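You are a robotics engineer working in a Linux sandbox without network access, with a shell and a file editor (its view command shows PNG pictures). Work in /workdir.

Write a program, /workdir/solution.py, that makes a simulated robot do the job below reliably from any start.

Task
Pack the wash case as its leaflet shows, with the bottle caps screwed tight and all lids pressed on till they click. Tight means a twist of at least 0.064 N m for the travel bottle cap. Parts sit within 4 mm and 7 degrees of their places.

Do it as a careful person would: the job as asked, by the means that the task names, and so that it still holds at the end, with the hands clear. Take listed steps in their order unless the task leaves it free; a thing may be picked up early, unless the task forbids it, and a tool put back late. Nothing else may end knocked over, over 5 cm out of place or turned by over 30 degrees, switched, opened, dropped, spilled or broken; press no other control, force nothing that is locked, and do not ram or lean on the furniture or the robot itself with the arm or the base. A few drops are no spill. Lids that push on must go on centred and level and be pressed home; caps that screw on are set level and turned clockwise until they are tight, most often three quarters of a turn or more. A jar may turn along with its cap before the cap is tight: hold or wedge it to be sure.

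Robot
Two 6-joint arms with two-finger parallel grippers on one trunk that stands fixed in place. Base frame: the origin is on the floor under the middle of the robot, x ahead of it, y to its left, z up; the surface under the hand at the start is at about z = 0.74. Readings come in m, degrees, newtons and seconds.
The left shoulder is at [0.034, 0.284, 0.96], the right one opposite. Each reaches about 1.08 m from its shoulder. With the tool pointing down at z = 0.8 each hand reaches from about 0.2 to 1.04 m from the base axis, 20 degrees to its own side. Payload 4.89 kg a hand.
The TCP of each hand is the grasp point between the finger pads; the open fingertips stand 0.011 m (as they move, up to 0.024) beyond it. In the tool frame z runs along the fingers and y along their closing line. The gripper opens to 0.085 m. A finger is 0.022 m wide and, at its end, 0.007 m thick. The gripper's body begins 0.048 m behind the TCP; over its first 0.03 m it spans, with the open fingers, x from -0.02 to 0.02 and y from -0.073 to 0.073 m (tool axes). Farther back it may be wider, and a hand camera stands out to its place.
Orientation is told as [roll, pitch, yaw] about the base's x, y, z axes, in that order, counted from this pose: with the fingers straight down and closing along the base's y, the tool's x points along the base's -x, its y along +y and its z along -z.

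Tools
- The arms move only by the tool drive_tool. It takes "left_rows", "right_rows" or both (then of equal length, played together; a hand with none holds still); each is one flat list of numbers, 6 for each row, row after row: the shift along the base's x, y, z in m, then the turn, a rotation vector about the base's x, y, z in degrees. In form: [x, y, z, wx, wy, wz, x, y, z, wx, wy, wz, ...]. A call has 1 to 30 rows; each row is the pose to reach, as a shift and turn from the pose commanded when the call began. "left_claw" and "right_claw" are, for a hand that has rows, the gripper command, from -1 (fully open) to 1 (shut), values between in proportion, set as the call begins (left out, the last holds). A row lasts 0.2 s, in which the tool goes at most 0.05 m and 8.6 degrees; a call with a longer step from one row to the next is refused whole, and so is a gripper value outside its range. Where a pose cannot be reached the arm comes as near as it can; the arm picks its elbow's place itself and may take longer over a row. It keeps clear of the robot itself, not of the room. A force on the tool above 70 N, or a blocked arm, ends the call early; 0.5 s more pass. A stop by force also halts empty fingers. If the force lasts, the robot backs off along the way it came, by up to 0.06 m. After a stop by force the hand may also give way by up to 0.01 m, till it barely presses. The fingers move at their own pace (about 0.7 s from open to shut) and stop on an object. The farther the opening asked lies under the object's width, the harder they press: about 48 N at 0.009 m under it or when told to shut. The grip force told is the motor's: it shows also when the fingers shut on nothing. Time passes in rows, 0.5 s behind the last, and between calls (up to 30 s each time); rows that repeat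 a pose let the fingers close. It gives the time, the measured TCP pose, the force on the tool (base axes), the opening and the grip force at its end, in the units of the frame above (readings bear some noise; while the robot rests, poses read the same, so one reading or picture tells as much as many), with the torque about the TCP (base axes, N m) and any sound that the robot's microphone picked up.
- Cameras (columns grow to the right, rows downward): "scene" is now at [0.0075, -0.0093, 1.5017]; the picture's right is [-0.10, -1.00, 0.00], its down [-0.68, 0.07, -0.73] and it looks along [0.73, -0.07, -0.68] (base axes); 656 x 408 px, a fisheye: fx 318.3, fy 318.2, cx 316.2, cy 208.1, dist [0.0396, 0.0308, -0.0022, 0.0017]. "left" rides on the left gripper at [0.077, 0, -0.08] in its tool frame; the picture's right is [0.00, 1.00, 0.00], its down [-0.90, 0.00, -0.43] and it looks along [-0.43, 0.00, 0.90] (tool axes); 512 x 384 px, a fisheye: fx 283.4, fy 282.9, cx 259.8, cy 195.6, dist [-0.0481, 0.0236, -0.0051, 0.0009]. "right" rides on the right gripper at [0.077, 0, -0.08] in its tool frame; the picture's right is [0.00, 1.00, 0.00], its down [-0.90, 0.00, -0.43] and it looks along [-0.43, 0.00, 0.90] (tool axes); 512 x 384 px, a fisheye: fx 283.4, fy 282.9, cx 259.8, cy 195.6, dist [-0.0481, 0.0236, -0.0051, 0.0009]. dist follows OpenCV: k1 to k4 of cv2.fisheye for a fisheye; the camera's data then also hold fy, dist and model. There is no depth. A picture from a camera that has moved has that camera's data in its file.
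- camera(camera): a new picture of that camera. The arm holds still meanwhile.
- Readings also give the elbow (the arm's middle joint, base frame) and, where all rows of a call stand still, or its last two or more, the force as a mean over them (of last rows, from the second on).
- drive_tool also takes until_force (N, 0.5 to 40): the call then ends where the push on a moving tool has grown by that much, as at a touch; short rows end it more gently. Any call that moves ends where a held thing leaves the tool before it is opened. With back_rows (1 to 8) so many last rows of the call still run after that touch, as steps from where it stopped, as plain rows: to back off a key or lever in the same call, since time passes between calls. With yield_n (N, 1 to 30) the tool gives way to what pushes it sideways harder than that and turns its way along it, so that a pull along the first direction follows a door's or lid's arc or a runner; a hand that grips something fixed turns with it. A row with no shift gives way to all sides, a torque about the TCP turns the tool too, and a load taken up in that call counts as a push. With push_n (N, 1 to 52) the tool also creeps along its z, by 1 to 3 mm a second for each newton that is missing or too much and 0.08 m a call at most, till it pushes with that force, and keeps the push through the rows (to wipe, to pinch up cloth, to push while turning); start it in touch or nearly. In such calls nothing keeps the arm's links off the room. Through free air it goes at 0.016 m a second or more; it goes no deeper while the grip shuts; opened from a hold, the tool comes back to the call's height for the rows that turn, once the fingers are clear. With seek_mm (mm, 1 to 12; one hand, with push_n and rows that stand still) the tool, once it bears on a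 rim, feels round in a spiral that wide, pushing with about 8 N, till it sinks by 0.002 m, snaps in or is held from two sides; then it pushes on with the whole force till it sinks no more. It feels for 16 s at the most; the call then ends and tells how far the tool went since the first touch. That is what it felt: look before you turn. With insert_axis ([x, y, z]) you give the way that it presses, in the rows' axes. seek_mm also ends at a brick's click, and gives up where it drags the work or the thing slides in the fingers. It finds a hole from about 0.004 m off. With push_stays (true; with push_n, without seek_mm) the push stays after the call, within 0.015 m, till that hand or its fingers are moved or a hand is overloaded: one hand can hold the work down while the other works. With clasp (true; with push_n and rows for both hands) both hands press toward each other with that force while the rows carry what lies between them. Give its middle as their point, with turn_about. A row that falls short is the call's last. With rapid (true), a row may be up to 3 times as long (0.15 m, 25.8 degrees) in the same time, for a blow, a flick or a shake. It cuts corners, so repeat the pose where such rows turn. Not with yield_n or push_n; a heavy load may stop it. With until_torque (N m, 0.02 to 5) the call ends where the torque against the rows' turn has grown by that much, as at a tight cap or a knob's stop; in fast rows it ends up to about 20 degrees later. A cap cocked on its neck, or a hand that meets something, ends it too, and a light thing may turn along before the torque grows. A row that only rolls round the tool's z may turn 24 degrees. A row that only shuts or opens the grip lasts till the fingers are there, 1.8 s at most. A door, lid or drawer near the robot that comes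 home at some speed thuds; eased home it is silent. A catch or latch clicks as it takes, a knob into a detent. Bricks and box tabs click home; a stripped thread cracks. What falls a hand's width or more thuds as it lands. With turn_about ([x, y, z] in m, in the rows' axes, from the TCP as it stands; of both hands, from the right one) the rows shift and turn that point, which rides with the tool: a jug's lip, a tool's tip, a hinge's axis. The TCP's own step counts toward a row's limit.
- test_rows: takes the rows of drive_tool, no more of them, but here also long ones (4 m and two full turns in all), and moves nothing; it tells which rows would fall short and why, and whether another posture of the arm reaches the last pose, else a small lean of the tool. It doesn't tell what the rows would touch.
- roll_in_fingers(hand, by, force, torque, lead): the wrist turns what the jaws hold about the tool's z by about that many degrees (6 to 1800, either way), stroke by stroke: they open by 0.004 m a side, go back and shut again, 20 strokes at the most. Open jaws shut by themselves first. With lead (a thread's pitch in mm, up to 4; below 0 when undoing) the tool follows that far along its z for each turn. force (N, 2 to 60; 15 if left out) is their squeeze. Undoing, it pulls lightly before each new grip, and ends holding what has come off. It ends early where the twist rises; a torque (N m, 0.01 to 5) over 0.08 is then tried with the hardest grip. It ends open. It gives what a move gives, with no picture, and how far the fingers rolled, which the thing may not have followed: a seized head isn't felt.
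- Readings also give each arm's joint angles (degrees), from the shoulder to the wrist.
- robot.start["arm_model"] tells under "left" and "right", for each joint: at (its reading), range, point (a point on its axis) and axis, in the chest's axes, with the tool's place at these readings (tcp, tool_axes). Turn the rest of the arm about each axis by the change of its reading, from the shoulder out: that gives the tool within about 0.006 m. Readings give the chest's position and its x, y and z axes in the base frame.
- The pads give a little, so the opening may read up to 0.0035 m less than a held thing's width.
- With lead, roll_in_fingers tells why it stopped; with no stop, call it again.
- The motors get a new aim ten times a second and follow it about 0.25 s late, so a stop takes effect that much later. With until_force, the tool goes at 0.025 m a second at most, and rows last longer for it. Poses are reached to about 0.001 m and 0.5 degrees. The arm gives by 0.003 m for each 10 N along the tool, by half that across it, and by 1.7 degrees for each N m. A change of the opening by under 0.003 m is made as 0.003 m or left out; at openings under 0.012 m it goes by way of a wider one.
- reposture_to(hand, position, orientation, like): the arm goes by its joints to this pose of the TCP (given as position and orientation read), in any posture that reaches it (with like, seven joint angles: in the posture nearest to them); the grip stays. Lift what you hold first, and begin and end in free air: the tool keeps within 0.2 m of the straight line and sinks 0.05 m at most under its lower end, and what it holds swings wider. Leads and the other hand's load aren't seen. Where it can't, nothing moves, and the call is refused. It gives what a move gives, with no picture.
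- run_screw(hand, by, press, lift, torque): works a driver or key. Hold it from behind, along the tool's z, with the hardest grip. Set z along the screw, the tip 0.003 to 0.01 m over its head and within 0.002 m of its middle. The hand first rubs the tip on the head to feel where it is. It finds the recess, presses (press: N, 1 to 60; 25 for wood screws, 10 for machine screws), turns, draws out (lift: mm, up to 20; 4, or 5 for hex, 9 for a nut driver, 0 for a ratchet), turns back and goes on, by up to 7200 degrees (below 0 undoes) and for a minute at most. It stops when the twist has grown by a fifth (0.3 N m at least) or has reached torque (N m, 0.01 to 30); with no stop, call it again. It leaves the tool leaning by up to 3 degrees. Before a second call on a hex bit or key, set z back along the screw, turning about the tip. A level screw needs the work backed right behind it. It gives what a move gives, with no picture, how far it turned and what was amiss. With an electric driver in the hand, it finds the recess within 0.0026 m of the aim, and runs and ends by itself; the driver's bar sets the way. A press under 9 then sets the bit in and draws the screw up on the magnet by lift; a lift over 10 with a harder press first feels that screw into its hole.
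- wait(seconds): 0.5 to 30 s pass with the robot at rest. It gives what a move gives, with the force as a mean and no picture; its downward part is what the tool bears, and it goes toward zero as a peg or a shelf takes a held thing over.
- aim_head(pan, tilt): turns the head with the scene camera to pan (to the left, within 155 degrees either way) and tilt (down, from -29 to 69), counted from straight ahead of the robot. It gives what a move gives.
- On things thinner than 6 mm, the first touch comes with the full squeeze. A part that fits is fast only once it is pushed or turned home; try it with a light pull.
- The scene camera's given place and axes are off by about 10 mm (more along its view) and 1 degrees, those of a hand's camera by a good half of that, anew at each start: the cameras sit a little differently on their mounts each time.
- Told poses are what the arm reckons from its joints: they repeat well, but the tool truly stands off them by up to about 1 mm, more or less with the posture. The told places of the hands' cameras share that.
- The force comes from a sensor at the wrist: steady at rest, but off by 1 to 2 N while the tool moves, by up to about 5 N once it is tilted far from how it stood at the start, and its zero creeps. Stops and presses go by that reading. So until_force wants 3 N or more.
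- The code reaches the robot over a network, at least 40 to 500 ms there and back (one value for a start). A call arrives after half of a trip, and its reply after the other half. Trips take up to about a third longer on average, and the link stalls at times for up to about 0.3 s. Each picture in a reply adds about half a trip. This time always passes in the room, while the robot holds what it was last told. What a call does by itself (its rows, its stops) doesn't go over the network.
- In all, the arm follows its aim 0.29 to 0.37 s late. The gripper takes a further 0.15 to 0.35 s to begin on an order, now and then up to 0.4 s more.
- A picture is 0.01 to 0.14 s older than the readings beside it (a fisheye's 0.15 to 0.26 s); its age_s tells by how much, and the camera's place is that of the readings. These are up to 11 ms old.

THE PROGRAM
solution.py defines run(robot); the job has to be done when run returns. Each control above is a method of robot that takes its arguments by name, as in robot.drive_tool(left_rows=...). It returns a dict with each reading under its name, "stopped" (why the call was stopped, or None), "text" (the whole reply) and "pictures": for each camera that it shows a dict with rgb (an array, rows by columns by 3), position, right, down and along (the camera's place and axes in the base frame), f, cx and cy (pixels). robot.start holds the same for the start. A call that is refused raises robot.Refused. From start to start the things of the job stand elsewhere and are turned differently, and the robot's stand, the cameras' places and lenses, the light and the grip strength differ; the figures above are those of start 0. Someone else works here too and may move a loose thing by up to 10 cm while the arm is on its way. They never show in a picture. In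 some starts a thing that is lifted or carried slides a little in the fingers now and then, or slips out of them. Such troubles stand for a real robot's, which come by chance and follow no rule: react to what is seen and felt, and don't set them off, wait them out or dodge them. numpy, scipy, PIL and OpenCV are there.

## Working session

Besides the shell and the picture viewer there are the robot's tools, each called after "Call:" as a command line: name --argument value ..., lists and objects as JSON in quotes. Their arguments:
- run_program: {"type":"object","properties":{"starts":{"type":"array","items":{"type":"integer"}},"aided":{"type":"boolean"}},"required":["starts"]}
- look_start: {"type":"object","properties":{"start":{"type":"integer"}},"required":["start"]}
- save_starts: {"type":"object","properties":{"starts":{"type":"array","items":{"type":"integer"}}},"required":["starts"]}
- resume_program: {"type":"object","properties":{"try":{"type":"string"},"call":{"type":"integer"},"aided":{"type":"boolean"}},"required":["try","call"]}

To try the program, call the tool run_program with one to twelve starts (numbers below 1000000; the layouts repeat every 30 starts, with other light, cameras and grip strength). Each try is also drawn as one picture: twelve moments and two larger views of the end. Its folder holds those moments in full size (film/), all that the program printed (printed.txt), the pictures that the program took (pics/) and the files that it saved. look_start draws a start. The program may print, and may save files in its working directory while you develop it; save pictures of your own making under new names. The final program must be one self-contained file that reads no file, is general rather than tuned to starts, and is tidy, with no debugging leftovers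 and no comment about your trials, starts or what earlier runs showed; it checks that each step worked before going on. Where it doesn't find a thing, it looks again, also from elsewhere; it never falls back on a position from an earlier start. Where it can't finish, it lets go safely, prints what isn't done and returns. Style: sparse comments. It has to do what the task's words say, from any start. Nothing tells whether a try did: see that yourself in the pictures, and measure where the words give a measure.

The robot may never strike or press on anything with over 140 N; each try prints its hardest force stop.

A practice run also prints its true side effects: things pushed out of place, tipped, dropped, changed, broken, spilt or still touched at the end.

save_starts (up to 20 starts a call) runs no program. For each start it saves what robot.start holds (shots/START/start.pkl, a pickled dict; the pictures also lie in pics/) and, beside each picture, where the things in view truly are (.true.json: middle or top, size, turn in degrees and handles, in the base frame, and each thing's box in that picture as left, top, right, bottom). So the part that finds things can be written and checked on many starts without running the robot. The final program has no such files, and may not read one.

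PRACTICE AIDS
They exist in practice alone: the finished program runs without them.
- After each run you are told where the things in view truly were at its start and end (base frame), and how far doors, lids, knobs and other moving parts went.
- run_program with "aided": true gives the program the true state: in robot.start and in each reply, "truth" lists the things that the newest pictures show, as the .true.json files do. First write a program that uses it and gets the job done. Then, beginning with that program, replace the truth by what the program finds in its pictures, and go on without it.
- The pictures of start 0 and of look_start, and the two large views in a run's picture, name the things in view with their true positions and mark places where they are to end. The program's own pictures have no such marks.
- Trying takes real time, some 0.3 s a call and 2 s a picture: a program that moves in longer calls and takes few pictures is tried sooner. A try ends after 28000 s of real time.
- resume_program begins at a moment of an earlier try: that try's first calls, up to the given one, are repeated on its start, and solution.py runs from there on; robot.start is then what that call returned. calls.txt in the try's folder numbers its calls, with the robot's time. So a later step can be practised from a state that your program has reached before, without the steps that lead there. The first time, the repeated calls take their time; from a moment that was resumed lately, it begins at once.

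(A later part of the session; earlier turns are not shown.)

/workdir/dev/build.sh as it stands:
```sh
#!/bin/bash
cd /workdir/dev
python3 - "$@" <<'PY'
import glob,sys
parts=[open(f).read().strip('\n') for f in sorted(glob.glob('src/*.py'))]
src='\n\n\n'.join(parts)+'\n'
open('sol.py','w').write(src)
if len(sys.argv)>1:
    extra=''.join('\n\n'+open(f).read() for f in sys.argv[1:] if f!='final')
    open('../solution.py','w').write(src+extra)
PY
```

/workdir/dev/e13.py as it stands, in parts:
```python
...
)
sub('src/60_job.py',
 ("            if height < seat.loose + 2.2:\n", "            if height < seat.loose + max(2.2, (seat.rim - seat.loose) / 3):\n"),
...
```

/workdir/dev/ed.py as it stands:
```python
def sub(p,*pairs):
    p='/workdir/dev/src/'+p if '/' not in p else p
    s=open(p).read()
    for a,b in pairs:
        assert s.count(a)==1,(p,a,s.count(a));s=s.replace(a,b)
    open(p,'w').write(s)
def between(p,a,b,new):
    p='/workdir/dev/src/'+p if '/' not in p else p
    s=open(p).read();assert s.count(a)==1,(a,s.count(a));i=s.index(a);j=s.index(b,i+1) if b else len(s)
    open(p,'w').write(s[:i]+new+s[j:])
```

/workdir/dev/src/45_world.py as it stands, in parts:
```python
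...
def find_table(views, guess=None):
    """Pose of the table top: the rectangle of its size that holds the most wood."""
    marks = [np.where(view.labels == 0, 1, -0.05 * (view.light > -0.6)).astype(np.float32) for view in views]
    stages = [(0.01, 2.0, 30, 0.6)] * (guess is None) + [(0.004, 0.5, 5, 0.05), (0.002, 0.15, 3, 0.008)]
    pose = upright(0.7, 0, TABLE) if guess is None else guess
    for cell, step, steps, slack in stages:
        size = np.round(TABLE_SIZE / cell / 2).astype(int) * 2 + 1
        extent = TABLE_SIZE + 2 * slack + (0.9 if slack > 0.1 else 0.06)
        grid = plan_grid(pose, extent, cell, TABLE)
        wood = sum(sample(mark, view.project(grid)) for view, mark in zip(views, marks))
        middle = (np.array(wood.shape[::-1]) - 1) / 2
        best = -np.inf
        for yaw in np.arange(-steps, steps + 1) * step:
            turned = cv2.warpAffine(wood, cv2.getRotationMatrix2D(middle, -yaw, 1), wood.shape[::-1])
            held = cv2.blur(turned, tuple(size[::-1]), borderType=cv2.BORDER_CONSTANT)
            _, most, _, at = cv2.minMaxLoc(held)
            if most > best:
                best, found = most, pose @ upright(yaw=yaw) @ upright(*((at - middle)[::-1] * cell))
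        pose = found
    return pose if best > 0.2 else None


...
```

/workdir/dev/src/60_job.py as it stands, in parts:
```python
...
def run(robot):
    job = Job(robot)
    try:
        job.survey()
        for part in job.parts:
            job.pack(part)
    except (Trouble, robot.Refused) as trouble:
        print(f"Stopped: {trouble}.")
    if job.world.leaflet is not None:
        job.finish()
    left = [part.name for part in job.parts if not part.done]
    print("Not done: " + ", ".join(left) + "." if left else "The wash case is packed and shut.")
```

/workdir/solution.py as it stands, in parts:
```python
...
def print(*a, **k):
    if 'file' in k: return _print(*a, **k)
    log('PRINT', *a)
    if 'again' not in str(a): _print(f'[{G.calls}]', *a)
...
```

View /workdir/pics/l.png

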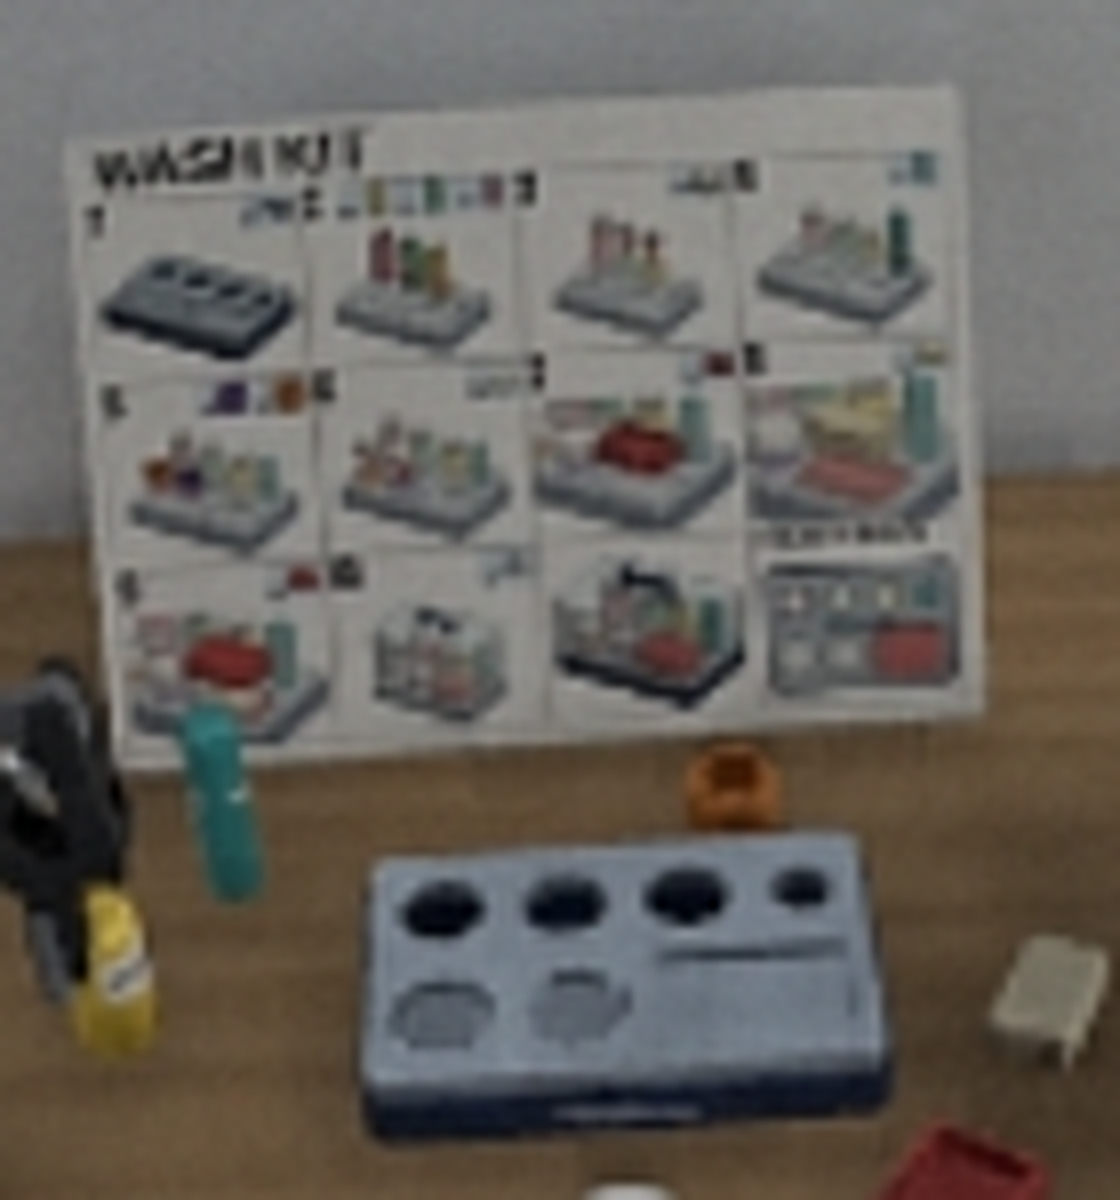

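```bash
cd /workdir/dev; cat > e14.py <<'EOF'
from ed import *
sub('45_world.py', ("    return pose if best > 0.2 else None\n", "    return pose if best > 0.2 else guess\n"))
sub('60_job.py',
 ("""    except (Trouble, robot.Refused) as trouble:
        print(f"Stopped: {trouble}.")""", """    except Exception as trouble:
        print(f"Stopped: {trouble}.")"""),
)
EOF
python3 e14.py; ./build.sh final; cd /workdir; awk 'length>120' solution.py; python3 -c "import solution; print('imports ok')"; grep -n 'open(\|pickle\|truth\|debug\|start [0-9]' solution.py; wc -l solution.py; md5sum solution.py; rm -rf __pycache__
```

```text
imports ok
1933 solution.py
913a958ce999e6ac6a6e9d0729f65ae6  solution.py
```

Call:
run_program --starts '[2010,2011,2012,2013,2014,2015,2016,2017,2018,2019,2020,2021]'

```text
start 2010: the program ran to its end; ended at 1043 s after 485 calls; force stops 0; side effects: none; picture: runs/041_start2010/film.png
truly, at the start (base frame, m): wash case middle [0.785, -0.006, 0.757], turned -90.0 degrees; shampoo bottle middle [0.778, 0.37, 0.781], turned 18.0 degrees; shower gel bottle middle [0.663, 0.305, 0.781], turned 177.0 degrees; conditioner bottle middle [0.791, 0.211, 0.781], turned -25.0 degrees; day cream pot middle [0.904, -0.062, 0.754], turned 149.0 degrees; night cream pot middle [0.629, 0.149, 0.754], turned 4.0 degrees; toothbrush tube middle [0.881, 0.166, 0.789], turned 10.0 degrees; travel soap dish middle [0.648, -0.125, 0.749], turned -36.0 degrees; guest soap middle [0.759, -0.184, 0.752], turned -28.0 degrees; travel bottle cap middle [0.87, 0.24, 0.75], turned 54.0 degrees; travel bottle cap middle [0.677, 0.41, 0.75], turned -146.0 degrees; travel bottle cap middle [0.966, 0.27, 0.75], turned -97.0 degrees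; cream pot lid middle [0.651, -0.002, 0.748], turned 0.0 degrees; cream pot lid middle [0.735, 0.291, 0.748], turned -94.0 degrees; soap dish lid middle [0.641, -0.458, 0.751], turned 145.0 degrees; wash case lid middle [0.831, -0.367, 0.797], turned 104.0 degrees
truly, at the end (base frame, m): wash case middle [0.785, -0.006, 0.757], turned -91.0 degrees; shampoo bottle middle [0.819, 0.067, 0.789], turned -39.0 degrees; shower gel bottle middle [0.818, 0.016, 0.789], turned 73.0 degrees; conditioner bottle middle [0.817, -0.036, 0.789], turned 56.0 degrees; day cream pot middle [0.755, 0.068, 0.779], turned 58.0 degrees; night cream pot middle [0.754, 0.015, 0.779], turned 52.0 degrees; toothbrush tube middle [0.816, -0.085, 0.794], turned 59.0 degrees; travel soap dish middle [0.752, -0.058, 0.775], turned -91.0 degrees; guest soap middle [0.752, -0.058, 0.783], turned -91.0 degrees; travel bottle cap middle [0.818, 0.016, 0.828], turned -162.0 degrees; travel bottle cap middle [0.817, -0.036, 0.828], turned -154.0 degrees; travel bottle cap middle [0.819, 0.067, 0.828], turned 37.0 degrees; cream pot lid middle [0.754, 0.015, 0.795], turned 170.0 degrees; cream pot lid middle [0.755, 0.068, 0.795], turned -45.0 degrees; soap dish lid middle [0.752, -0.058, 0.789], turned -91.0 degrees; wash case lid middle [0.785, -0.006, 0.821], turned -91.0 degrees
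The wash case is packed and shut.

start 2011: the program ran to its end; ended at 1586 s after 745 calls; force stops 0; side effects: none; picture: runs/041_start2011/film.png
truly, at the start (base frame, m): wash case middle [0.803, -0.017, 0.757], turned -88.0 degrees; shampoo bottle middle [0.779, 0.493, 0.781], turned -119.0 degrees; shower gel bottle middle [0.734, 0.331, 0.781], turned 17.0 degrees; conditioner bottle middle [0.888, 0.427, 0.781], turned -66.0 degrees; day cream pot middle [0.673, 0.202, 0.754], turned 75.0 degrees; night cream pot middle [0.673, 0.119, 0.754], turned -64.0 degrees; toothbrush tube middle [0.836, 0.164, 0.789], turned 74.0 degrees; travel soap dish middle [0.656, -0.052, 0.749], turned -19.0 degrees; guest soap middle [0.618, -0.213, 0.752], turned 66.0 degrees; travel bottle cap middle [0.862, 0.252, 0.75], turned 95.0 degrees; travel bottle cap middle [0.669, 0.396, 0.75], turned -85.0 degrees; travel bottle cap middle [0.927, 0.276, 0.75], turned 50.0 degrees; cream pot lid middle [0.648, 0.282, 0.748], turned -157.0 degrees; cream pot lid middle [0.771, 0.184, 0.748], turned 168.0 degrees; soap dish lid middle [0.644, -0.347, 0.751], turned -21.0 degrees; wash case lid middle [0.872, -0.374, 0.797], turned -137.0 degrees
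truly, at the end (base frame, m): wash case middle [0.806, -0.017, 0.757], turned -88.0 degrees; shampoo bottle middle [0.836, 0.057, 0.789], turned 176.0 degrees; shower gel bottle middle [0.838, 0.006, 0.789], turned 68.0 degrees; conditioner bottle middle [0.84, -0.046, 0.789], turned 105.0 degrees; day cream pot middle [0.772, 0.055, 0.779], turned 37.0 degrees; night cream pot middle [0.775, 0.001, 0.779], turned -13.0 degrees; toothbrush tube middle [0.841, -0.095, 0.794], turned -70.0 degrees; travel soap dish middle [0.778, -0.072, 0.775], turned -88.0 degrees; guest soap middle [0.777, -0.072, 0.783], turned 92.0 degrees; travel bottle cap middle [0.84, -0.046, 0.828], turned 25.0 degrees; travel bottle cap middle [0.836, 0.057, 0.828], turned -8.0 degrees; travel bottle cap middle [0.838, 0.006, 0.828], turned 51.0 degrees; cream pot lid middle [0.772, 0.055, 0.795], turned -94.0 degrees; cream pot lid middle [0.775, 0.001, 0.795], turned 120.0 degrees; soap dish lid middle [0.778, -0.072, 0.789], turned -88.0 degrees; wash case lid middle [0.806, -0.017, 0.821], turned 92.0 degrees
the shampoo bottle's cap slipped out of the fingers; trying again
the fingers did not take the shampoo bottle's cap as meant; trying again
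the toothbrush tube does not go in; trying again
the toothbrush tube is to be gripped anew; trying again
the day cream pot's lid is to be gripped anew; trying again
the day cream pot's lid is to be gripped anew; trying again
The wash case is packed and shut.

start 2012: the program ran to its end; ended at 976 s after 480 calls; force stops 0; side effects: none; picture: runs/041_start2012/film.png
truly, at the start (base frame, m): wash case middle [0.73, 0.145, 0.757], turned 147.0 degrees; shampoo bottle middle [0.666, 0.555, 0.781], turned 101.0 degrees; shower gel bottle middle [0.907, 0.181, 0.781], turned 62.0 degrees; conditioner bottle middle [0.838, 0.376, 0.781], turned 24.0 degrees; day cream pot middle [0.83, 0.451, 0.754], turned 24.0 degrees; night cream pot middle [0.774, 0.525, 0.754], turned 76.0 degrees; toothbrush tube middle [0.716, 0.305, 0.789], turned -166.0 degrees; travel soap dish middle [0.864, -0.054, 0.749], turned 107.0 degrees; guest soap middle [0.718, -0.06, 0.752], turned -179.0 degrees; travel bottle cap middle [0.952, 0.383, 0.75], turned 27.0 degrees; travel bottle cap middle [0.887, 0.524, 0.75], turned -33.0 degrees; travel bottle cap middle [0.782, 0.314, 0.75], turned 38.0 degrees; cream pot lid middle [0.732, 0.402, 0.748], turned 154.0 degrees; cream pot lid middle [0.642, 0.306, 0.748], turned 91.0 degrees; soap dish lid middle [0.72, -0.367, 0.751], turned 149.0 degrees; wash case lid middle [0.821, -0.205, 0.797], turned 175.0 degrees
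truly, at the end (base frame, m): wash case middle [0.733, 0.145, 0.757], turned 147.0 degrees; shampoo bottle middle [0.778, 0.077, 0.789], turned -109.0 degrees; shower gel bottle middle [0.734, 0.106, 0.789], turned 60.0 degrees; conditioner bottle middle [0.691, 0.134, 0.789], turned 30.0 degrees; day cream pot middle [0.812, 0.131, 0.779], turned -109.0 degrees; night cream pot middle [0.766, 0.16, 0.779], turned -106.0 degrees; toothbrush tube middle [0.648, 0.161, 0.794], turned 131.0 degrees; travel soap dish middle [0.705, 0.2, 0.775], turned 147.0 degrees; guest soap middle [0.705, 0.2, 0.783], turned 148.0 degrees; travel bottle cap middle [0.778, 0.077, 0.828], turned -34.0 degrees; travel bottle cap middle [0.734, 0.106, 0.828], turned 105.0 degrees; travel bottle cap middle [0.691, 0.134, 0.828], turned 66.0 degrees; cream pot lid middle [0.812, 0.131, 0.795], turned -178.0 degrees; cream pot lid middle [0.766, 0.16, 0.795], turned -172.0 degrees; soap dish lid middle [0.705, 0.2, 0.789], turned -33.0 degrees; wash case lid middle [0.733, 0.145, 0.821], turned -33.0 degrees
The wash case is packed and shut.

start 2013: the program ran to its end; ended at 1396 s after 582 calls; force stops 0; side effects: none; picture: runs/041_start2013/film.png
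truly, at the start (base frame, m): wash case middle [0.809, -0.029, 0.757], turned -73.0 degrees; shampoo bottle middle [0.646, 0.126, 0.781], turned 119.0 degrees; shower gel bottle middle [0.73, 0.286, 0.781], turned 105.0 degrees; conditioner bottle middle [0.712, 0.207, 0.781], turned 98.0 degrees; day cream pot middle [0.647, 0.023, 0.754], turned 118.0 degrees; night cream pot middle [0.623, 0.194, 0.754], turned 80.0 degrees; toothbrush tube middle [0.997, 0.371, 0.789], turned -5.0 degrees; travel soap dish middle [0.626, -0.11, 0.749], turned -88.0 degrees; guest soap middle [0.696, -0.24, 0.752], turned -142.0 degrees; travel bottle cap middle [0.805, 0.38, 0.75], turned -39.0 degrees; travel bottle cap middle [0.825, 0.152, 0.75], turned -102.0 degrees; travel bottle cap middle [0.888, 0.148, 0.75], turned -163.0 degrees; cream pot lid middle [0.873, 0.248, 0.748], turned -118.0 degrees; cream pot lid middle [0.663, 0.398, 0.748], turned 160.0 degrees; soap dish lid middle [0.659, -0.402, 0.751], turned -114.0 degrees; wash case lid middle [0.941, -0.347, 0.797], turned 37.0 degrees
truly, at the end (base frame, m): wash case middle [0.812, -0.028, 0.757], turned -73.0 degrees; shampoo bottle middle [0.822, 0.052, 0.789], turned 38.0 degrees; shower gel bottle middle [0.837, 0.002, 0.789], turned -138.0 degrees; conditioner bottle middle [0.852, -0.047, 0.789], turned -160.0 degrees; day cream pot middle [0.761, 0.034, 0.779], turned 73.0 degrees; night cream pot middle [0.777, -0.019, 0.779], turned 138.0 degrees; toothbrush tube middle [0.867, -0.095, 0.794], turned -118.0 degrees; travel soap dish middle [0.799, -0.088, 0.775], turned 107.0 degrees; travel bottle cap middle [0.837, 0.002, 0.828], turned 78.0 degrees; travel bottle cap middle [0.852, -0.047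, 0.828], turned -180.0 degrees; travel bottle cap middle [0.822, 0.052, 0.828], turned -114.0 degrees; cream pot lid middle [0.761, 0.034, 0.795], turned -161.0 degrees; cream pot lid middle [0.777, -0.019, 0.795], turned 137.0 degrees; soap dish lid middle [0.799, -0.088, 0.789], turned -73.0 degrees; wash case lid middle [0.812, -0.028, 0.821], turned -73.0 degrees
the soap dish lid is not in its place; trying again
the soap dish lid is to be gripped anew; trying again
The wash case is packed and shut.

start 2014: the program ran to its end; ended at 1365 s after 653 calls; force stops 0; side effects: none; picture: runs/041_start2014/film.png
truly, at the start (base frame, m): wash case middle [0.786, 0.02, 0.757], turned -88.0 degrees; shampoo bottle middle [0.918, 0.301, 0.781], turned 109.0 degrees; shower gel bottle middle [0.866, 0.398, 0.781], turned -44.0 degrees; conditioner bottle middle [0.835, 0.303, 0.781], turned 153.0 degrees; day cream pot middle [0.665, -0.039, 0.754], turned 140.0 degrees; night cream pot middle [0.866, 0.222, 0.754], turned 93.0 degrees; toothbrush tube middle [0.684, 0.243, 0.789], turned 22.0 degrees; travel soap dish middle [0.7, -0.156, 0.749], turned -79.0 degrees; guest soap middle [0.64, -0.259, 0.752], turned 4.0 degrees; travel bottle cap middle [0.994, 0.395, 0.75], turned 96.0 degrees; travel bottle cap middle [0.701, 0.42, 0.75], turned 168.0 degrees; travel bottle cap middle [0.905, 0.086, 0.75], turned -58.0 degrees; cream pot lid middle [0.631, 0.144, 0.748], turned 151.0 degrees; cream pot lid middle [0.735, 0.352, 0.748], turned 15.0 degrees; soap dish lid middle [0.828, -0.169, 0.751], turned 62.0 degrees; wash case lid middle [0.854, -0.349, 0.797], turned -1.0 degrees
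truly, at the end (base frame, m): wash case middle [0.786, 0.017, 0.757], turned -88.0 degrees; shampoo bottle middle [0.815, 0.093, 0.789], turned 22.0 degrees; shower gel bottle middle [0.817, 0.041, 0.789], turned -116.0 degrees; conditioner bottle middle [0.82, -0.011, 0.789], turned -151.0 degrees; day cream pot middle [0.752, 0.09, 0.779], turned 94.0 degrees; night cream pot middle [0.753, 0.036, 0.779], turned 132.0 degrees; toothbrush tube middle [0.822, -0.06, 0.794], turned 133.0 degrees; travel soap dish middle [0.758, -0.038, 0.775], turned -88.0 degrees; guest soap middle [0.758, -0.04, 0.783], turned 92.0 degrees; travel bottle cap middle [0.817, 0.041, 0.828], turned 147.0 degrees; travel bottle cap middle [0.815, 0.093, 0.828], turned -35.0 degrees; cream pot lid middle [0.752, 0.09, 0.795], turned 164.0 degrees; cream pot lid middle [0.753, 0.036, 0.795], turned -137.0 degrees; soap dish lid middle [0.758, -0.038, 0.789], turned 92.0 degrees; wash case lid middle [0.786, 0.017, 0.821], turned -87.0 degrees
the night cream pot's lid slipped out of the fingers; trying again
the soap dish slipped out of the fingers; trying again
the wash case lid does not go in; trying again
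The wash case is packed and shut.

start 2015: the program ran to its end; ended at 1091 s after 474 calls; force stops 0; side effects: none; picture: runs/041_start2015/film.png
truly, at the start (base frame, m): wash case middle [0.788, 0.103, 0.757], turned -175.0 degrees; shampoo bottle middle [0.905, -0.052, 0.781], turned -89.0 degrees; shower gel bottle middle [0.748, 0.427, 0.781], turned -31.0 degrees; conditioner bottle middle [0.885, 0.353, 0.781], turned -104.0 degrees; day cream pot middle [0.891, 0.235, 0.754], turned -36.0 degrees; night cream pot middle [0.993, 0.297, 0.754], turned -168.0 degrees; toothbrush tube middle [0.829, 0.336, 0.789], turned 124.0 degrees; travel soap dish middle [0.669, -0.092, 0.749], turned -127.0 degrees; guest soap middle [0.848, -0.145, 0.752], turned -167.0 degrees; travel bottle cap middle [0.842, -0.053, 0.75], turned 27.0 degrees; travel bottle cap middle [0.71, 0.345, 0.75], turned -116.0 degrees; travel bottle cap middle [0.823, 0.255, 0.75], turned 27.0 degrees; cream pot lid middle [0.674, 0.265, 0.748], turned -154.0 degrees; cream pot lid middle [0.613, 0.134, 0.748], turned -173.0 degrees; soap dish lid middle [0.687, -0.358, 0.751], turned 148.0 degrees; wash case lid middle [0.954, -0.389, 0.797], turned -91.0 degrees
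truly, at the end (base frame, m): wash case middle [0.79, 0.103, 0.757], turned -175.0 degrees; shampoo bottle middle [0.866, 0.077, 0.789], turned -134.0 degrees; shower gel bottle middle [0.815, 0.072, 0.789], turned -120.0 degrees; conditioner bottle middle [0.763, 0.068, 0.789], turned -128.0 degrees; day cream pot middle [0.86, 0.139, 0.779], turned -120.0 degrees; night cream pot middle [0.806, 0.136, 0.779], turned 77.0 degrees; toothbrush tube middle [0.713, 0.063, 0.794], turned -31.0 degrees; travel soap dish middle [0.734, 0.13, 0.775], turned -175.0 degrees; guest soap middle [0.734, 0.131, 0.783], turned 4.0 degrees; travel bottle cap middle [0.763, 0.068, 0.828], turned 142.0 degrees; travel bottle cap middle [0.866, 0.077, 0.828], turned -30.0 degrees; travel bottle cap middle [0.815, 0.072, 0.828], turned 88.0 degrees; cream pot lid middle [0.86, 0.139, 0.795], turned 71.0 degrees; cream pot lid middle [0.806, 0.136, 0.795], turned -158.0 degrees; soap dish lid middle [0.734, 0.13, 0.789], turned 5.0 degrees; wash case lid middle [0.79, 0.103, 0.821], turned -175.0 degrees
The wash case is packed and shut.

start 2016: the program ran to its end; ended at 1096 s after 493 calls; force stops 0; side effects: none; picture: runs/041_start2016/film.png
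truly, at the start (base frame, m): wash case middle [0.796, -0.003, 0.757], turned -90.0 degrees; shampoo bottle middle [0.91, -0.007, 0.781], turned -110.0 degrees; shower gel bottle middle [0.85, 0.408, 0.781], turned -99.0 degrees; conditioner bottle middle [0.814, 0.218, 0.781], turned -85.0 degrees; day cream pot middle [0.911, 0.295, 0.754], turned 34.0 degrees; night cream pot middle [0.696, 0.199, 0.754], turned 26.0 degrees; toothbrush tube middle [0.693, 0.29, 0.789], turned -27.0 degrees; travel soap dish middle [0.649, 0.046, 0.749], turned -1.0 degrees; guest soap middle [0.637, -0.086, 0.752], turned -25.0 degrees; travel bottle cap middle [0.628, 0.247, 0.75], turned 66.0 degrees; travel bottle cap middle [0.779, 0.159, 0.75], turned 36.0 degrees; travel bottle cap middle [0.898, 0.14, 0.75], turned 13.0 degrees; cream pot lid middle [0.902, 0.205, 0.748], turned 160.0 degrees; cream pot lid middle [0.633, 0.398, 0.748], turned -64.0 degrees; soap dish lid middle [0.892, -0.2, 0.751], turned -106.0 degrees; wash case lid middle [0.795, -0.389, 0.797], turned 157.0 degrees
truly, at the end (base frame, m): wash case middle [0.797, -0.005, 0.757], turned -91.0 degrees; shampoo bottle middle [0.83, 0.068, 0.789], turned -177.0 degrees; shower gel bottle middle [0.83, 0.016, 0.789], turned -147.0 degrees; conditioner bottle middle [0.829, -0.036, 0.789], turned 26.0 degrees; day cream pot middle [0.767, 0.069, 0.779], turned -8.0 degrees; night cream pot middle [0.766, 0.014, 0.779], turned 63.0 degrees; toothbrush tube middle [0.827, -0.085, 0.794], turned 76.0 degrees; travel soap dish middle [0.764, -0.059, 0.775], turned 89.0 degrees; guest soap middle [0.764, -0.059, 0.783], turned 89.0 degrees; travel bottle cap middle [0.829, -0.036, 0.828], turned 6.0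 degrees; travel bottle cap middle [0.83, 0.016, 0.828], turned -120.0 degrees; travel bottle cap middle [0.83, 0.068, 0.828], turned 113.0 degrees; cream pot lid middle [0.767, 0.069, 0.795], turned 9.0 degrees; cream pot lid middle [0.766, 0.014, 0.795], turned 146.0 degrees; soap dish lid middle [0.764, -0.059, 0.789], turned -91.0 degrees; wash case lid middle [0.797, -0.005, 0.821], turned -91.0 degrees
The wash case is packed and shut.

start 2017: the program ran to its end; ended at 1197 s after 527 calls; force stops 0; side effects: none; picture: runs/041_start2017/film.png
truly, at the start (base frame, m): wash case middle [0.809, -0.009, 0.757], turned -90.0 degrees; shampoo bottle middle [0.973, 0.367, 0.781], turned -173.0 degrees; shower gel bottle middle [0.881, 0.198, 0.781], turned 176.0 degrees; conditioner bottle middle [0.659, 0.287, 0.781], turned -83.0 degrees; day cream pot middle [0.762, 0.381, 0.754], turned 97.0 degrees; night cream pot middle [0.663, 0.11, 0.754], turned -35.0 degrees; toothbrush tube middle [0.7, 0.188, 0.789], turned -112.0 degrees; travel soap dish middle [0.684, -0.035, 0.749], turned 77.0 degrees; guest soap middle [0.676, -0.323, 0.752], turned -89.0 degrees; travel bottle cap middle [0.763, 0.251, 0.75], turned -168.0 degrees; travel bottle cap middle [0.966, 0.297, 0.75], turned -46.0 degrees; travel bottle cap middle [0.598, 0.193, 0.75], turned -60.0 degrees; cream pot lid middle [0.781, 0.155, 0.748], turned -99.0 degrees; cream pot lid middle [0.839, 0.327, 0.748], turned -177.0 degrees; soap dish lid middle [0.687, -0.45, 0.751], turned 34.0 degrees; wash case lid middle [0.819, -0.262, 0.797], turned -85.0 degrees
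truly, at the end (base frame, m): wash case middle [0.808, -0.01, 0.757], turned -92.0 degrees; shampoo bottle middle [0.843, 0.062, 0.789], turned 170.0 degrees; shower gel bottle middle [0.841, 0.01, 0.789], turned -121.0 degrees; conditioner bottle middle [0.839, -0.041, 0.789], turned 34.0 degrees; day cream pot middle [0.78, 0.065, 0.779], turned 35.0 degrees; night cream pot middle [0.778, 0.01, 0.779], turned -78.0 degrees; toothbrush tube middle [0.837, -0.091, 0.794], turned 156.0 degrees; travel soap dish middle [0.774, -0.064, 0.775], turned 88.0 degrees; guest soap middle [0.774, -0.065, 0.783], turned -92.0 degrees; travel bottle cap middle [0.841, 0.01, 0.828], turned -167.0 degrees; travel bottle cap middle [0.843, 0.062, 0.828], turned 77.0 degrees; travel bottle cap middle [0.839, -0.041, 0.828], turned -123.0 degrees; cream pot lid middle [0.778, 0.01, 0.795], turned 151.0 degrees; cream pot lid middle [0.78, 0.065, 0.795], turned 116.0 degrees; soap dish lid middle [0.774, -0.064, 0.789], turned 88.0 degrees; wash case lid middle [0.808, -0.01, 0.821], turned 88.0 degrees
the day cream pot's lid has moved; trying again
the soap dish lid slipped out of the fingers; trying again
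The wash case is packed and shut.

start 2018: the program ran to its end; ended at 1105 s after 499 calls; force stops 0; side effects: none; picture: runs/041_start2018/film.png
truly, at the start (base frame, m): wash case middle [0.797, 0.034, 0.757], turned 168.0 degrees; shampoo bottle middle [0.96, 0.294, 0.781], turned 71.0 degrees; shower gel bottle middle [0.675, 0.482, 0.781], turned -143.0 degrees; conditioner bottle middle [0.797, 0.393, 0.781], turned 162.0 degrees; day cream pot middle [0.72, 0.18, 0.754], turned -170.0 degrees; night cream pot middle [0.7, 0.377, 0.754], turned 40.0 degrees; toothbrush tube middle [0.883, 0.192, 0.789], turned 40.0 degrees; travel soap dish middle [0.834, -0.141, 0.749], turned -166.0 degrees; guest soap middle [0.742, -0.134, 0.752], turned 95.0 degrees; travel bottle cap middle [0.882, 0.302, 0.75], turned -101.0 degrees; travel bottle cap middle [0.698, 0.284, 0.75], turned -35.0 degrees; travel bottle cap middle [0.818, 0.233, 0.75], turned -23.0 degrees; cream pot lid middle [0.665, -0.106, 0.748], turned -36.0 degrees; cream pot lid middle [0.615, 0.319, 0.748], turned -156.0 degrees; soap dish lid middle [0.687, -0.293, 0.751], turned -89.0 degrees; wash case lid middle [0.837, -0.378, 0.797], turned -77.0 degrees
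truly, at the end (base frame, m): wash case middle [0.8, 0.034, 0.757], turned 167.0 degrees; shampoo bottle middle [0.866, -0.013, 0.789], turned 39.0 degrees; shower gel bottle middle [0.815, -0.002, 0.789], turned 142.0 degrees; conditioner bottle middle [0.765, 0.01, 0.789], turned 89.0 degrees; day cream pot middle [0.879, 0.049, 0.779], turned -63.0 degrees; night cream pot middle [0.826, 0.059, 0.779], turned 128.0 degrees; toothbrush tube middle [0.716, 0.02, 0.794], turned -3.0 degrees; travel soap dish middle [0.755, 0.077, 0.775], turned 167.0 degrees; guest soap middle [0.755, 0.077, 0.783], turned 167.0 degrees; travel bottle cap middle [0.765, 0.01, 0.828], turned 46.0 degrees; travel bottle cap middle [0.866, -0.013, 0.828], turned -97.0 degrees; travel bottle cap middle [0.815, -0.002, 0.828], turned 91.0 degrees; cream pot lid middle [0.826, 0.059, 0.795], turned -89.0 degrees; cream pot lid middle [0.879, 0.049, 0.795], turned -39.0 degrees; soap dish lid middle [0.755, 0.077, 0.789], turned 168.0 degrees; wash case lid middle [0.8, 0.034, 0.821], turned -13.0 degrees
the day cream pot has moved; trying again
The wash case is packed and shut.

start 2019: the program ran to its end; ended at 1150 s after 540 calls; force stops 0; side effects: none; picture: runs/041_start2019/film.png
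truly, at the start (base frame, m): wash case middle [0.812, 0.047, 0.757], turned 180.0 degrees; shampoo bottle middle [0.863, 0.217, 0.781], turned 55.0 degrees; shower gel bottle middle [0.777, 0.339, 0.781], turned -119.0 degrees; conditioner bottle middle [0.737, 0.446, 0.781], turned 153.0 degrees; day cream pot middle [0.817, 0.412, 0.754], turned -68.0 degrees; night cream pot middle [0.647, 0.001, 0.754], turned 127.0 degrees; toothbrush tube middle [0.633, 0.464, 0.789], turned 64.0 degrees; travel soap dish middle [0.623, -0.213, 0.749], turned -76.0 degrees; guest soap middle [0.711, -0.224, 0.752], turned -50.0 degrees; travel bottle cap middle [0.885, 0.376, 0.75], turned 44.0 degrees; travel bottle cap middle [0.895, 0.157, 0.75], turned -100.0 degrees; travel bottle cap middle [0.7, 0.182, 0.75], turned 4.0 degrees; cream pot lid middle [0.668, 0.334, 0.748], turned 148.0 degrees; cream pot lid middle [0.765, 0.276, 0.748], turned 176.0 degrees; soap dish lid middle [0.677, -0.431, 0.751], turned -173.0 degrees; wash case lid middle [0.866, -0.329, 0.797], turned 87.0 degrees
truly, at the end (base frame, m): wash case middle [0.816, 0.047, 0.757], turned -180.0 degrees; shampoo bottle middle [0.89, 0.014, 0.789], turned 165.0 degrees; shower gel bottle middle [0.839, 0.015, 0.789], turned 96.0 degrees; conditioner bottle middle [0.787, 0.015, 0.789], turned 84.0 degrees; day cream pot middle [0.89, 0.078, 0.779], turned 113.0 degrees; night cream pot middle [0.835, 0.078, 0.779], turned 41.0 degrees; toothbrush tube middle [0.738, 0.014, 0.794], turned -15.0 degrees; travel soap dish middle [0.762, 0.078, 0.775], turned 0.0 degrees; guest soap middle [0.762, 0.077, 0.783], turned -179.0 degrees; travel bottle cap middle [0.89, 0.014, 0.828], turned 36.0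 degrees; travel bottle cap middle [0.787, 0.015, 0.828], turned 18.0 degrees; travel bottle cap middle [0.839, 0.015, 0.828], turned 139.0 degrees; cream pot lid middle [0.89, 0.078, 0.795], turned -84.0 degrees; cream pot lid middle [0.835, 0.078, 0.795], turned -154.0 degrees; soap dish lid middle [0.762, 0.078, 0.789], turned 0.0 degrees; wash case lid middle [0.816, 0.047, 0.821], turned 0.0 degrees
the conditioner bottle's cap has moved; trying again
the night cream pot slipped out of the fingers; trying again
the day cream pot's lid slipped out of the fingers; trying again
The wash case is packed and shut.

start 2020: the program ran to its end; ended at 1246 s after 517 calls; force stops 0; side effects: none; picture: runs/041_start2020/film.png
truly, at the start (base frame, m): wash case middle [0.858, 0.086, 0.757], turned 175.0 degrees; shampoo bottle middle [0.928, 0.231, 0.781], turned 143.0 degrees; shower gel bottle middle [0.774, 0.35, 0.781], turned -46.0 degrees; conditioner bottle middle [1.01, 0.323, 0.781], turned -74.0 degrees; day cream pot middle [0.679, 0.455, 0.754], turned 117.0 degrees; night cream pot middle [0.666, 0.06, 0.754], turned -133.0 degrees; toothbrush tube middle [0.664, 0.297, 0.789], turned 129.0 degrees; travel soap dish middle [0.696, -0.116, 0.749], turned -21.0 degrees; guest soap middle [0.817, -0.118, 0.752], turned -105.0 degrees; travel bottle cap middle [0.859, 0.21, 0.75], turned 34.0 degrees; travel bottle cap middle [0.833, 0.425, 0.75], turned 35.0 degrees; travel bottle cap middle [0.921, 0.363, 0.75], turned -99.0 degrees; cream pot lid middle [0.784, 0.236, 0.748], turned 105.0 degrees; cream pot lid middle [0.936, 0.461, 0.748], turned 179.0 degrees; soap dish lid middle [0.679, -0.293, 0.751], turned -159.0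 degrees; wash case lid middle [0.943, -0.301, 0.797], turned 117.0 degrees
truly, at the end (base frame, m): wash case middle [0.861, 0.086, 0.757], turned 175.0 degrees; shampoo bottle middle [0.933, 0.048, 0.789], turned 154.0 degrees; shower gel bottle middle [0.881, 0.052, 0.789], turned 80.0 degrees; conditioner bottle middle [0.829, 0.056, 0.789], turned -7.0 degrees; night cream pot middle [0.882, 0.115, 0.779], turned 152.0 degrees; toothbrush tube middle [0.779, 0.059, 0.794], turned -26.0 degrees; travel soap dish middle [0.809, 0.121, 0.775], turned -4.0 degrees; travel bottle cap middle [0.829, 0.056, 0.828], turned 32.0 degrees; travel bottle cap middle [0.933, 0.048, 0.828], turned 65.0 degrees; travel bottle cap middle [0.881, 0.052, 0.828], turned 129.0 degrees; cream pot lid middle [0.882, 0.115, 0.795], turned 11.0 degrees; cream pot lid middle [0.937, 0.111, 0.795], turned 25.0 degrees; soap dish lid middle [0.809, 0.121, 0.789], turned 176.0 degrees; wash case lid middle [0.861, 0.086, 0.821], turned 175.0 degrees
the conditioner bottle's cap has moved; trying again
The wash case is packed and shut.

start 2021: the program ran to its end; ended at 1160 s after 499 calls; force stops 0; side effects: none; picture: runs/041_start2021/film.png
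truly, at the start (base frame, m): wash case middle [0.729, 0.014, 0.757], turned -19.0 degrees; shampoo bottle middle [0.885, 0.186, 0.781], turned -178.0 degrees; shower gel bottle middle [0.812, 0.177, 0.781], turned -172.0 degrees; conditioner bottle middle [0.901, 0.056, 0.781], turned 146.0 degrees; day cream pot middle [0.655, 0.438, 0.754], turned 96.0 degrees; night cream pot middle [0.782, 0.475, 0.754], turned -160.0 degrees; toothbrush tube middle [0.717, 0.171, 0.789], turned -120.0 degrees; travel soap dish middle [0.663, -0.177, 0.749], turned 126.0 degrees; guest soap middle [0.821, -0.169, 0.752], turned -42.0 degrees; travel bottle cap middle [0.856, 0.442, 0.75], turned 176.0 degrees; travel bottle cap middle [0.938, 0.263, 0.75], turned -116.0 degrees; travel bottle cap middle [0.909, 0.351, 0.75], turned 174.0 degrees; cream pot lid middle [0.632, 0.188, 0.748], turned -63.0 degrees; cream pot lid middle [0.693, 0.348, 0.748], turned 142.0 degrees; soap dish lid middle [0.634, -0.36, 0.751], turned 125.0 degrees; wash case lid middle [0.813, -0.386, 0.797], turned 97.0 degrees
truly, at the end (base frame, m): wash case middle [0.731, 0.014, 0.757], turned -20.0 degrees; shampoo bottle middle [0.672, 0.069, 0.789], turned 167.0 degrees; shower gel bottle middle [0.721, 0.051, 0.789], turned 170.0 degrees; conditioner bottle middle [0.77, 0.034, 0.789], turned 137.0 degrees; day cream pot middle [0.651, 0.009, 0.779], turned 77.0 degrees; night cream pot middle [0.703, -0.009, 0.779], turned 129.0 degrees; toothbrush tube middle [0.816, 0.017, 0.794], turned -140.0 degrees; travel soap dish middle [0.771, -0.034, 0.775], turned 160.0 degrees; guest soap middle [0.772, -0.035, 0.783], turned -19.0 degrees; travel bottle cap middle [0.672, 0.069, 0.828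], turned 1.0 degrees; travel bottle cap middle [0.721, 0.051, 0.828], turned 176.0 degrees; travel bottle cap middle [0.77, 0.034, 0.828], turned 5.0 degrees; cream pot lid middle [0.703, -0.009, 0.795], turned 177.0 degrees; cream pot lid middle [0.651, 0.009, 0.795], turned 43.0 degrees; soap dish lid middle [0.771, -0.034, 0.789], turned -20.0 degrees; wash case lid middle [0.731, 0.014, 0.821], turned -19.0 degrees
The wash case is packed and shut.
```

```bash
cd /workdir/runs; ls 041_start2013 041_start2013/film; for s in 2013 2014 2020; do ls 041_start$s/pics | grep png | tail -22 | tr '\n' ' '; echo; done; cat ../dev/raw.py; tail -5 041_start2013/calls.txt
```

```text
041_start2013:
calls.txt
film
film.png
pics
printed.txt
solution.py

041_start2013/film:
00_0s.png
01_39s.png
02_92s.png
03_143s.png
04_223s.png
05_317s.png
06_506s.png
07_696s.png
08_860s.png
09_1016s.png
10_1252s.png
11_1396s.png
560_right.png 565_right.png 567_right.png 569_right.png 571_right.png 573_right.png 576_right.png 579_right.png 582_right.png 584_right.png 586_right.png 592_right.png 602_right.png 604_right.png 613_right.png 615_right.png 618_right.png 621_right.png 623_right.png 626_right.png 634_right.png 636_right.png 
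570_right.png 578_right.png 587_right.png 596_right.png 603_right.png 613_right.png 622_right.png 628_right.png 637_right.png 646_right.png 654_right.png 663_right.png 674_right.png 678_right.png 680_right.png 683_right.png 686_right.png 689_right.png 691_right.png 694_right.png 702_right.png 704_right.png 
480_left.png 483_left.png 485_left.png 488_left.png 497_left.png 500_right.png 502_right.png 505_right.png 508_right.png 510_right.png 513_right.png 520_right.png 530_right.png 532_right.png 541_right.png 543_right.png 546_right.png 550_right.png 552_right.png 555_right.png 563_right.png 567_left.png 
import sys,cv2,glob,numpy as np
r=sys.argv[1];ims=[]
for a in sys.argv[2:]:
    f=glob.glob(f'/workdir/runs/{r}/pics/{int(a):03d}_*.png')[0];im=cv2.imread(f)
    im=np.uint8(np.clip(im*1.4,0,255));cv2.putText(im,a,(4,16),0,.6,(0,255,255),2);ims.append(im)
cols=3;H,W=ims[0].shape[:2];rows=(len(ims)+cols-1)//cols;o=np.zeros((H*rows,W*cols,3),np.uint8)
for k,i in enumerate(ims):o[k//cols*H:k//cols*H+H,k%cols*W:k%cols*W+W]=i[:H,:W]
cv2.imwrite('/workdir/pics/m.png',o)
578 1384.3 s drive_tool
579 1386.6 s drive_tool
580 1388.8 s drive_tool
581 1390.6 s drive_tool
582 1396.1 s drive_tool
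```

View /workdir/runs/041_start2013/film.png

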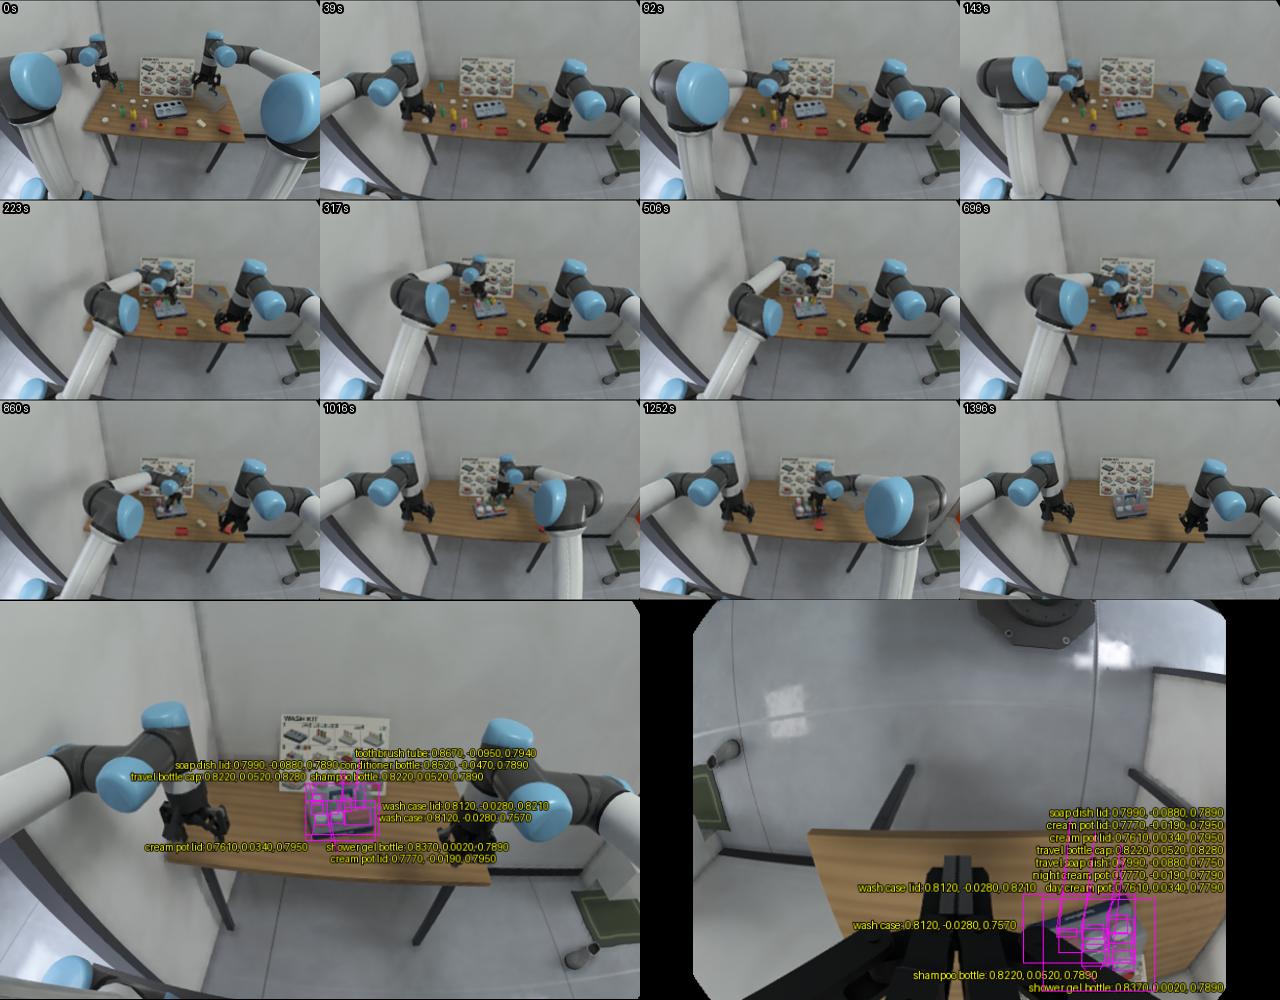

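```bash
cd /workdir/dev; ls ../runs/041_start2013/pics | grep png | tail -48 | tr '\n' ' '; python3 - <<'EOF'
import cv2,glob,numpy as np
sel=[('2013',584),('2013',586),('2013',592),('2013',602),('2014',678),('2020',513)]
ims=[]
for r,a in sel:
    f=glob.glob(f'/workdir/runs/041_start{r}/pics/{a:03d}_*.png')[0];im=np.uint8(np.clip(cv2.imread(f)*1.3,0,255));cv2.putText(im,f'{r}:{a}',(4,16),0,.6,(0,255,255),2);ims.append(im)
cv2.imwrite('/workdir/pics/m.png',np.vstack([np.hstack(ims[:3]),np.hstack(ims[3:])]))
EOF
```

```text
454_right.png 456_right.png 458_right.png 466_right.png 468_right.png 471_right.png 474_right.png 477_right.png 479_right.png 481_right.png 488_right.png 497_right.png 505_right.png 511_right.png 519_right.png 529_right.png 537_right.png 539_right.png 541_right.png 543_right.png 545_right.png 547_right.png 549_right.png 553_right.png 556_right.png 558_right.png 560_right.png 565_right.png 567_right.png 569_right.png 571_right.png 573_right.png 576_right.png 579_right.png 582_right.png 584_right.png 586_right.png 592_right.png 602_right.png 604_right.png 613_right.png 615_right.png 618_right.png 621_right.png 623_right.png 626_right.png 634_right.png 636_right.png 
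```

View /workdir/pics/m.png

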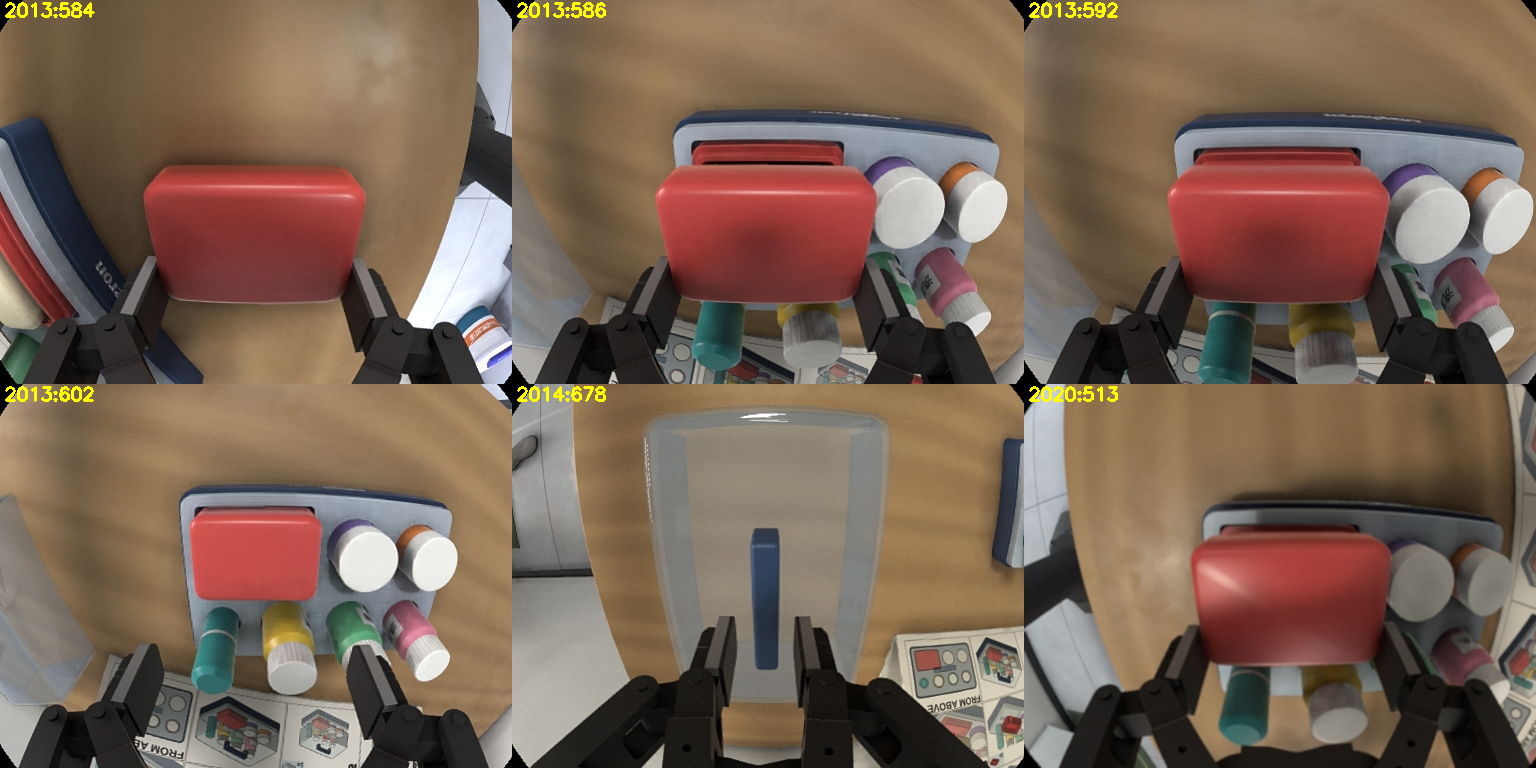

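```bash
cd /workdir/dev; python3 - <<'EOF'
import cv2,glob,numpy as np
sel=[('2013',529),('2013',537),('2013',539),('2013',573),('2014',702),('2020',500)]
ims=[]
for r,a in sel:
    f=glob.glob(f'/workdir/runs/041_start{r}/pics/{a:03d}_*.png')[0];im=np.uint8(np.clip(cv2.imread(f)*1.3,0,255));cv2.putText(im,f'{r}:{a}',(4,16),0,.6,(0,255,255),2);ims.append(im)
cv2.imwrite('/workdir/pics/m.png',np.vstack([np.hstack(ims[:3]),np.hstack(ims[3:])]))
EOF
```

```text
(no output)
```

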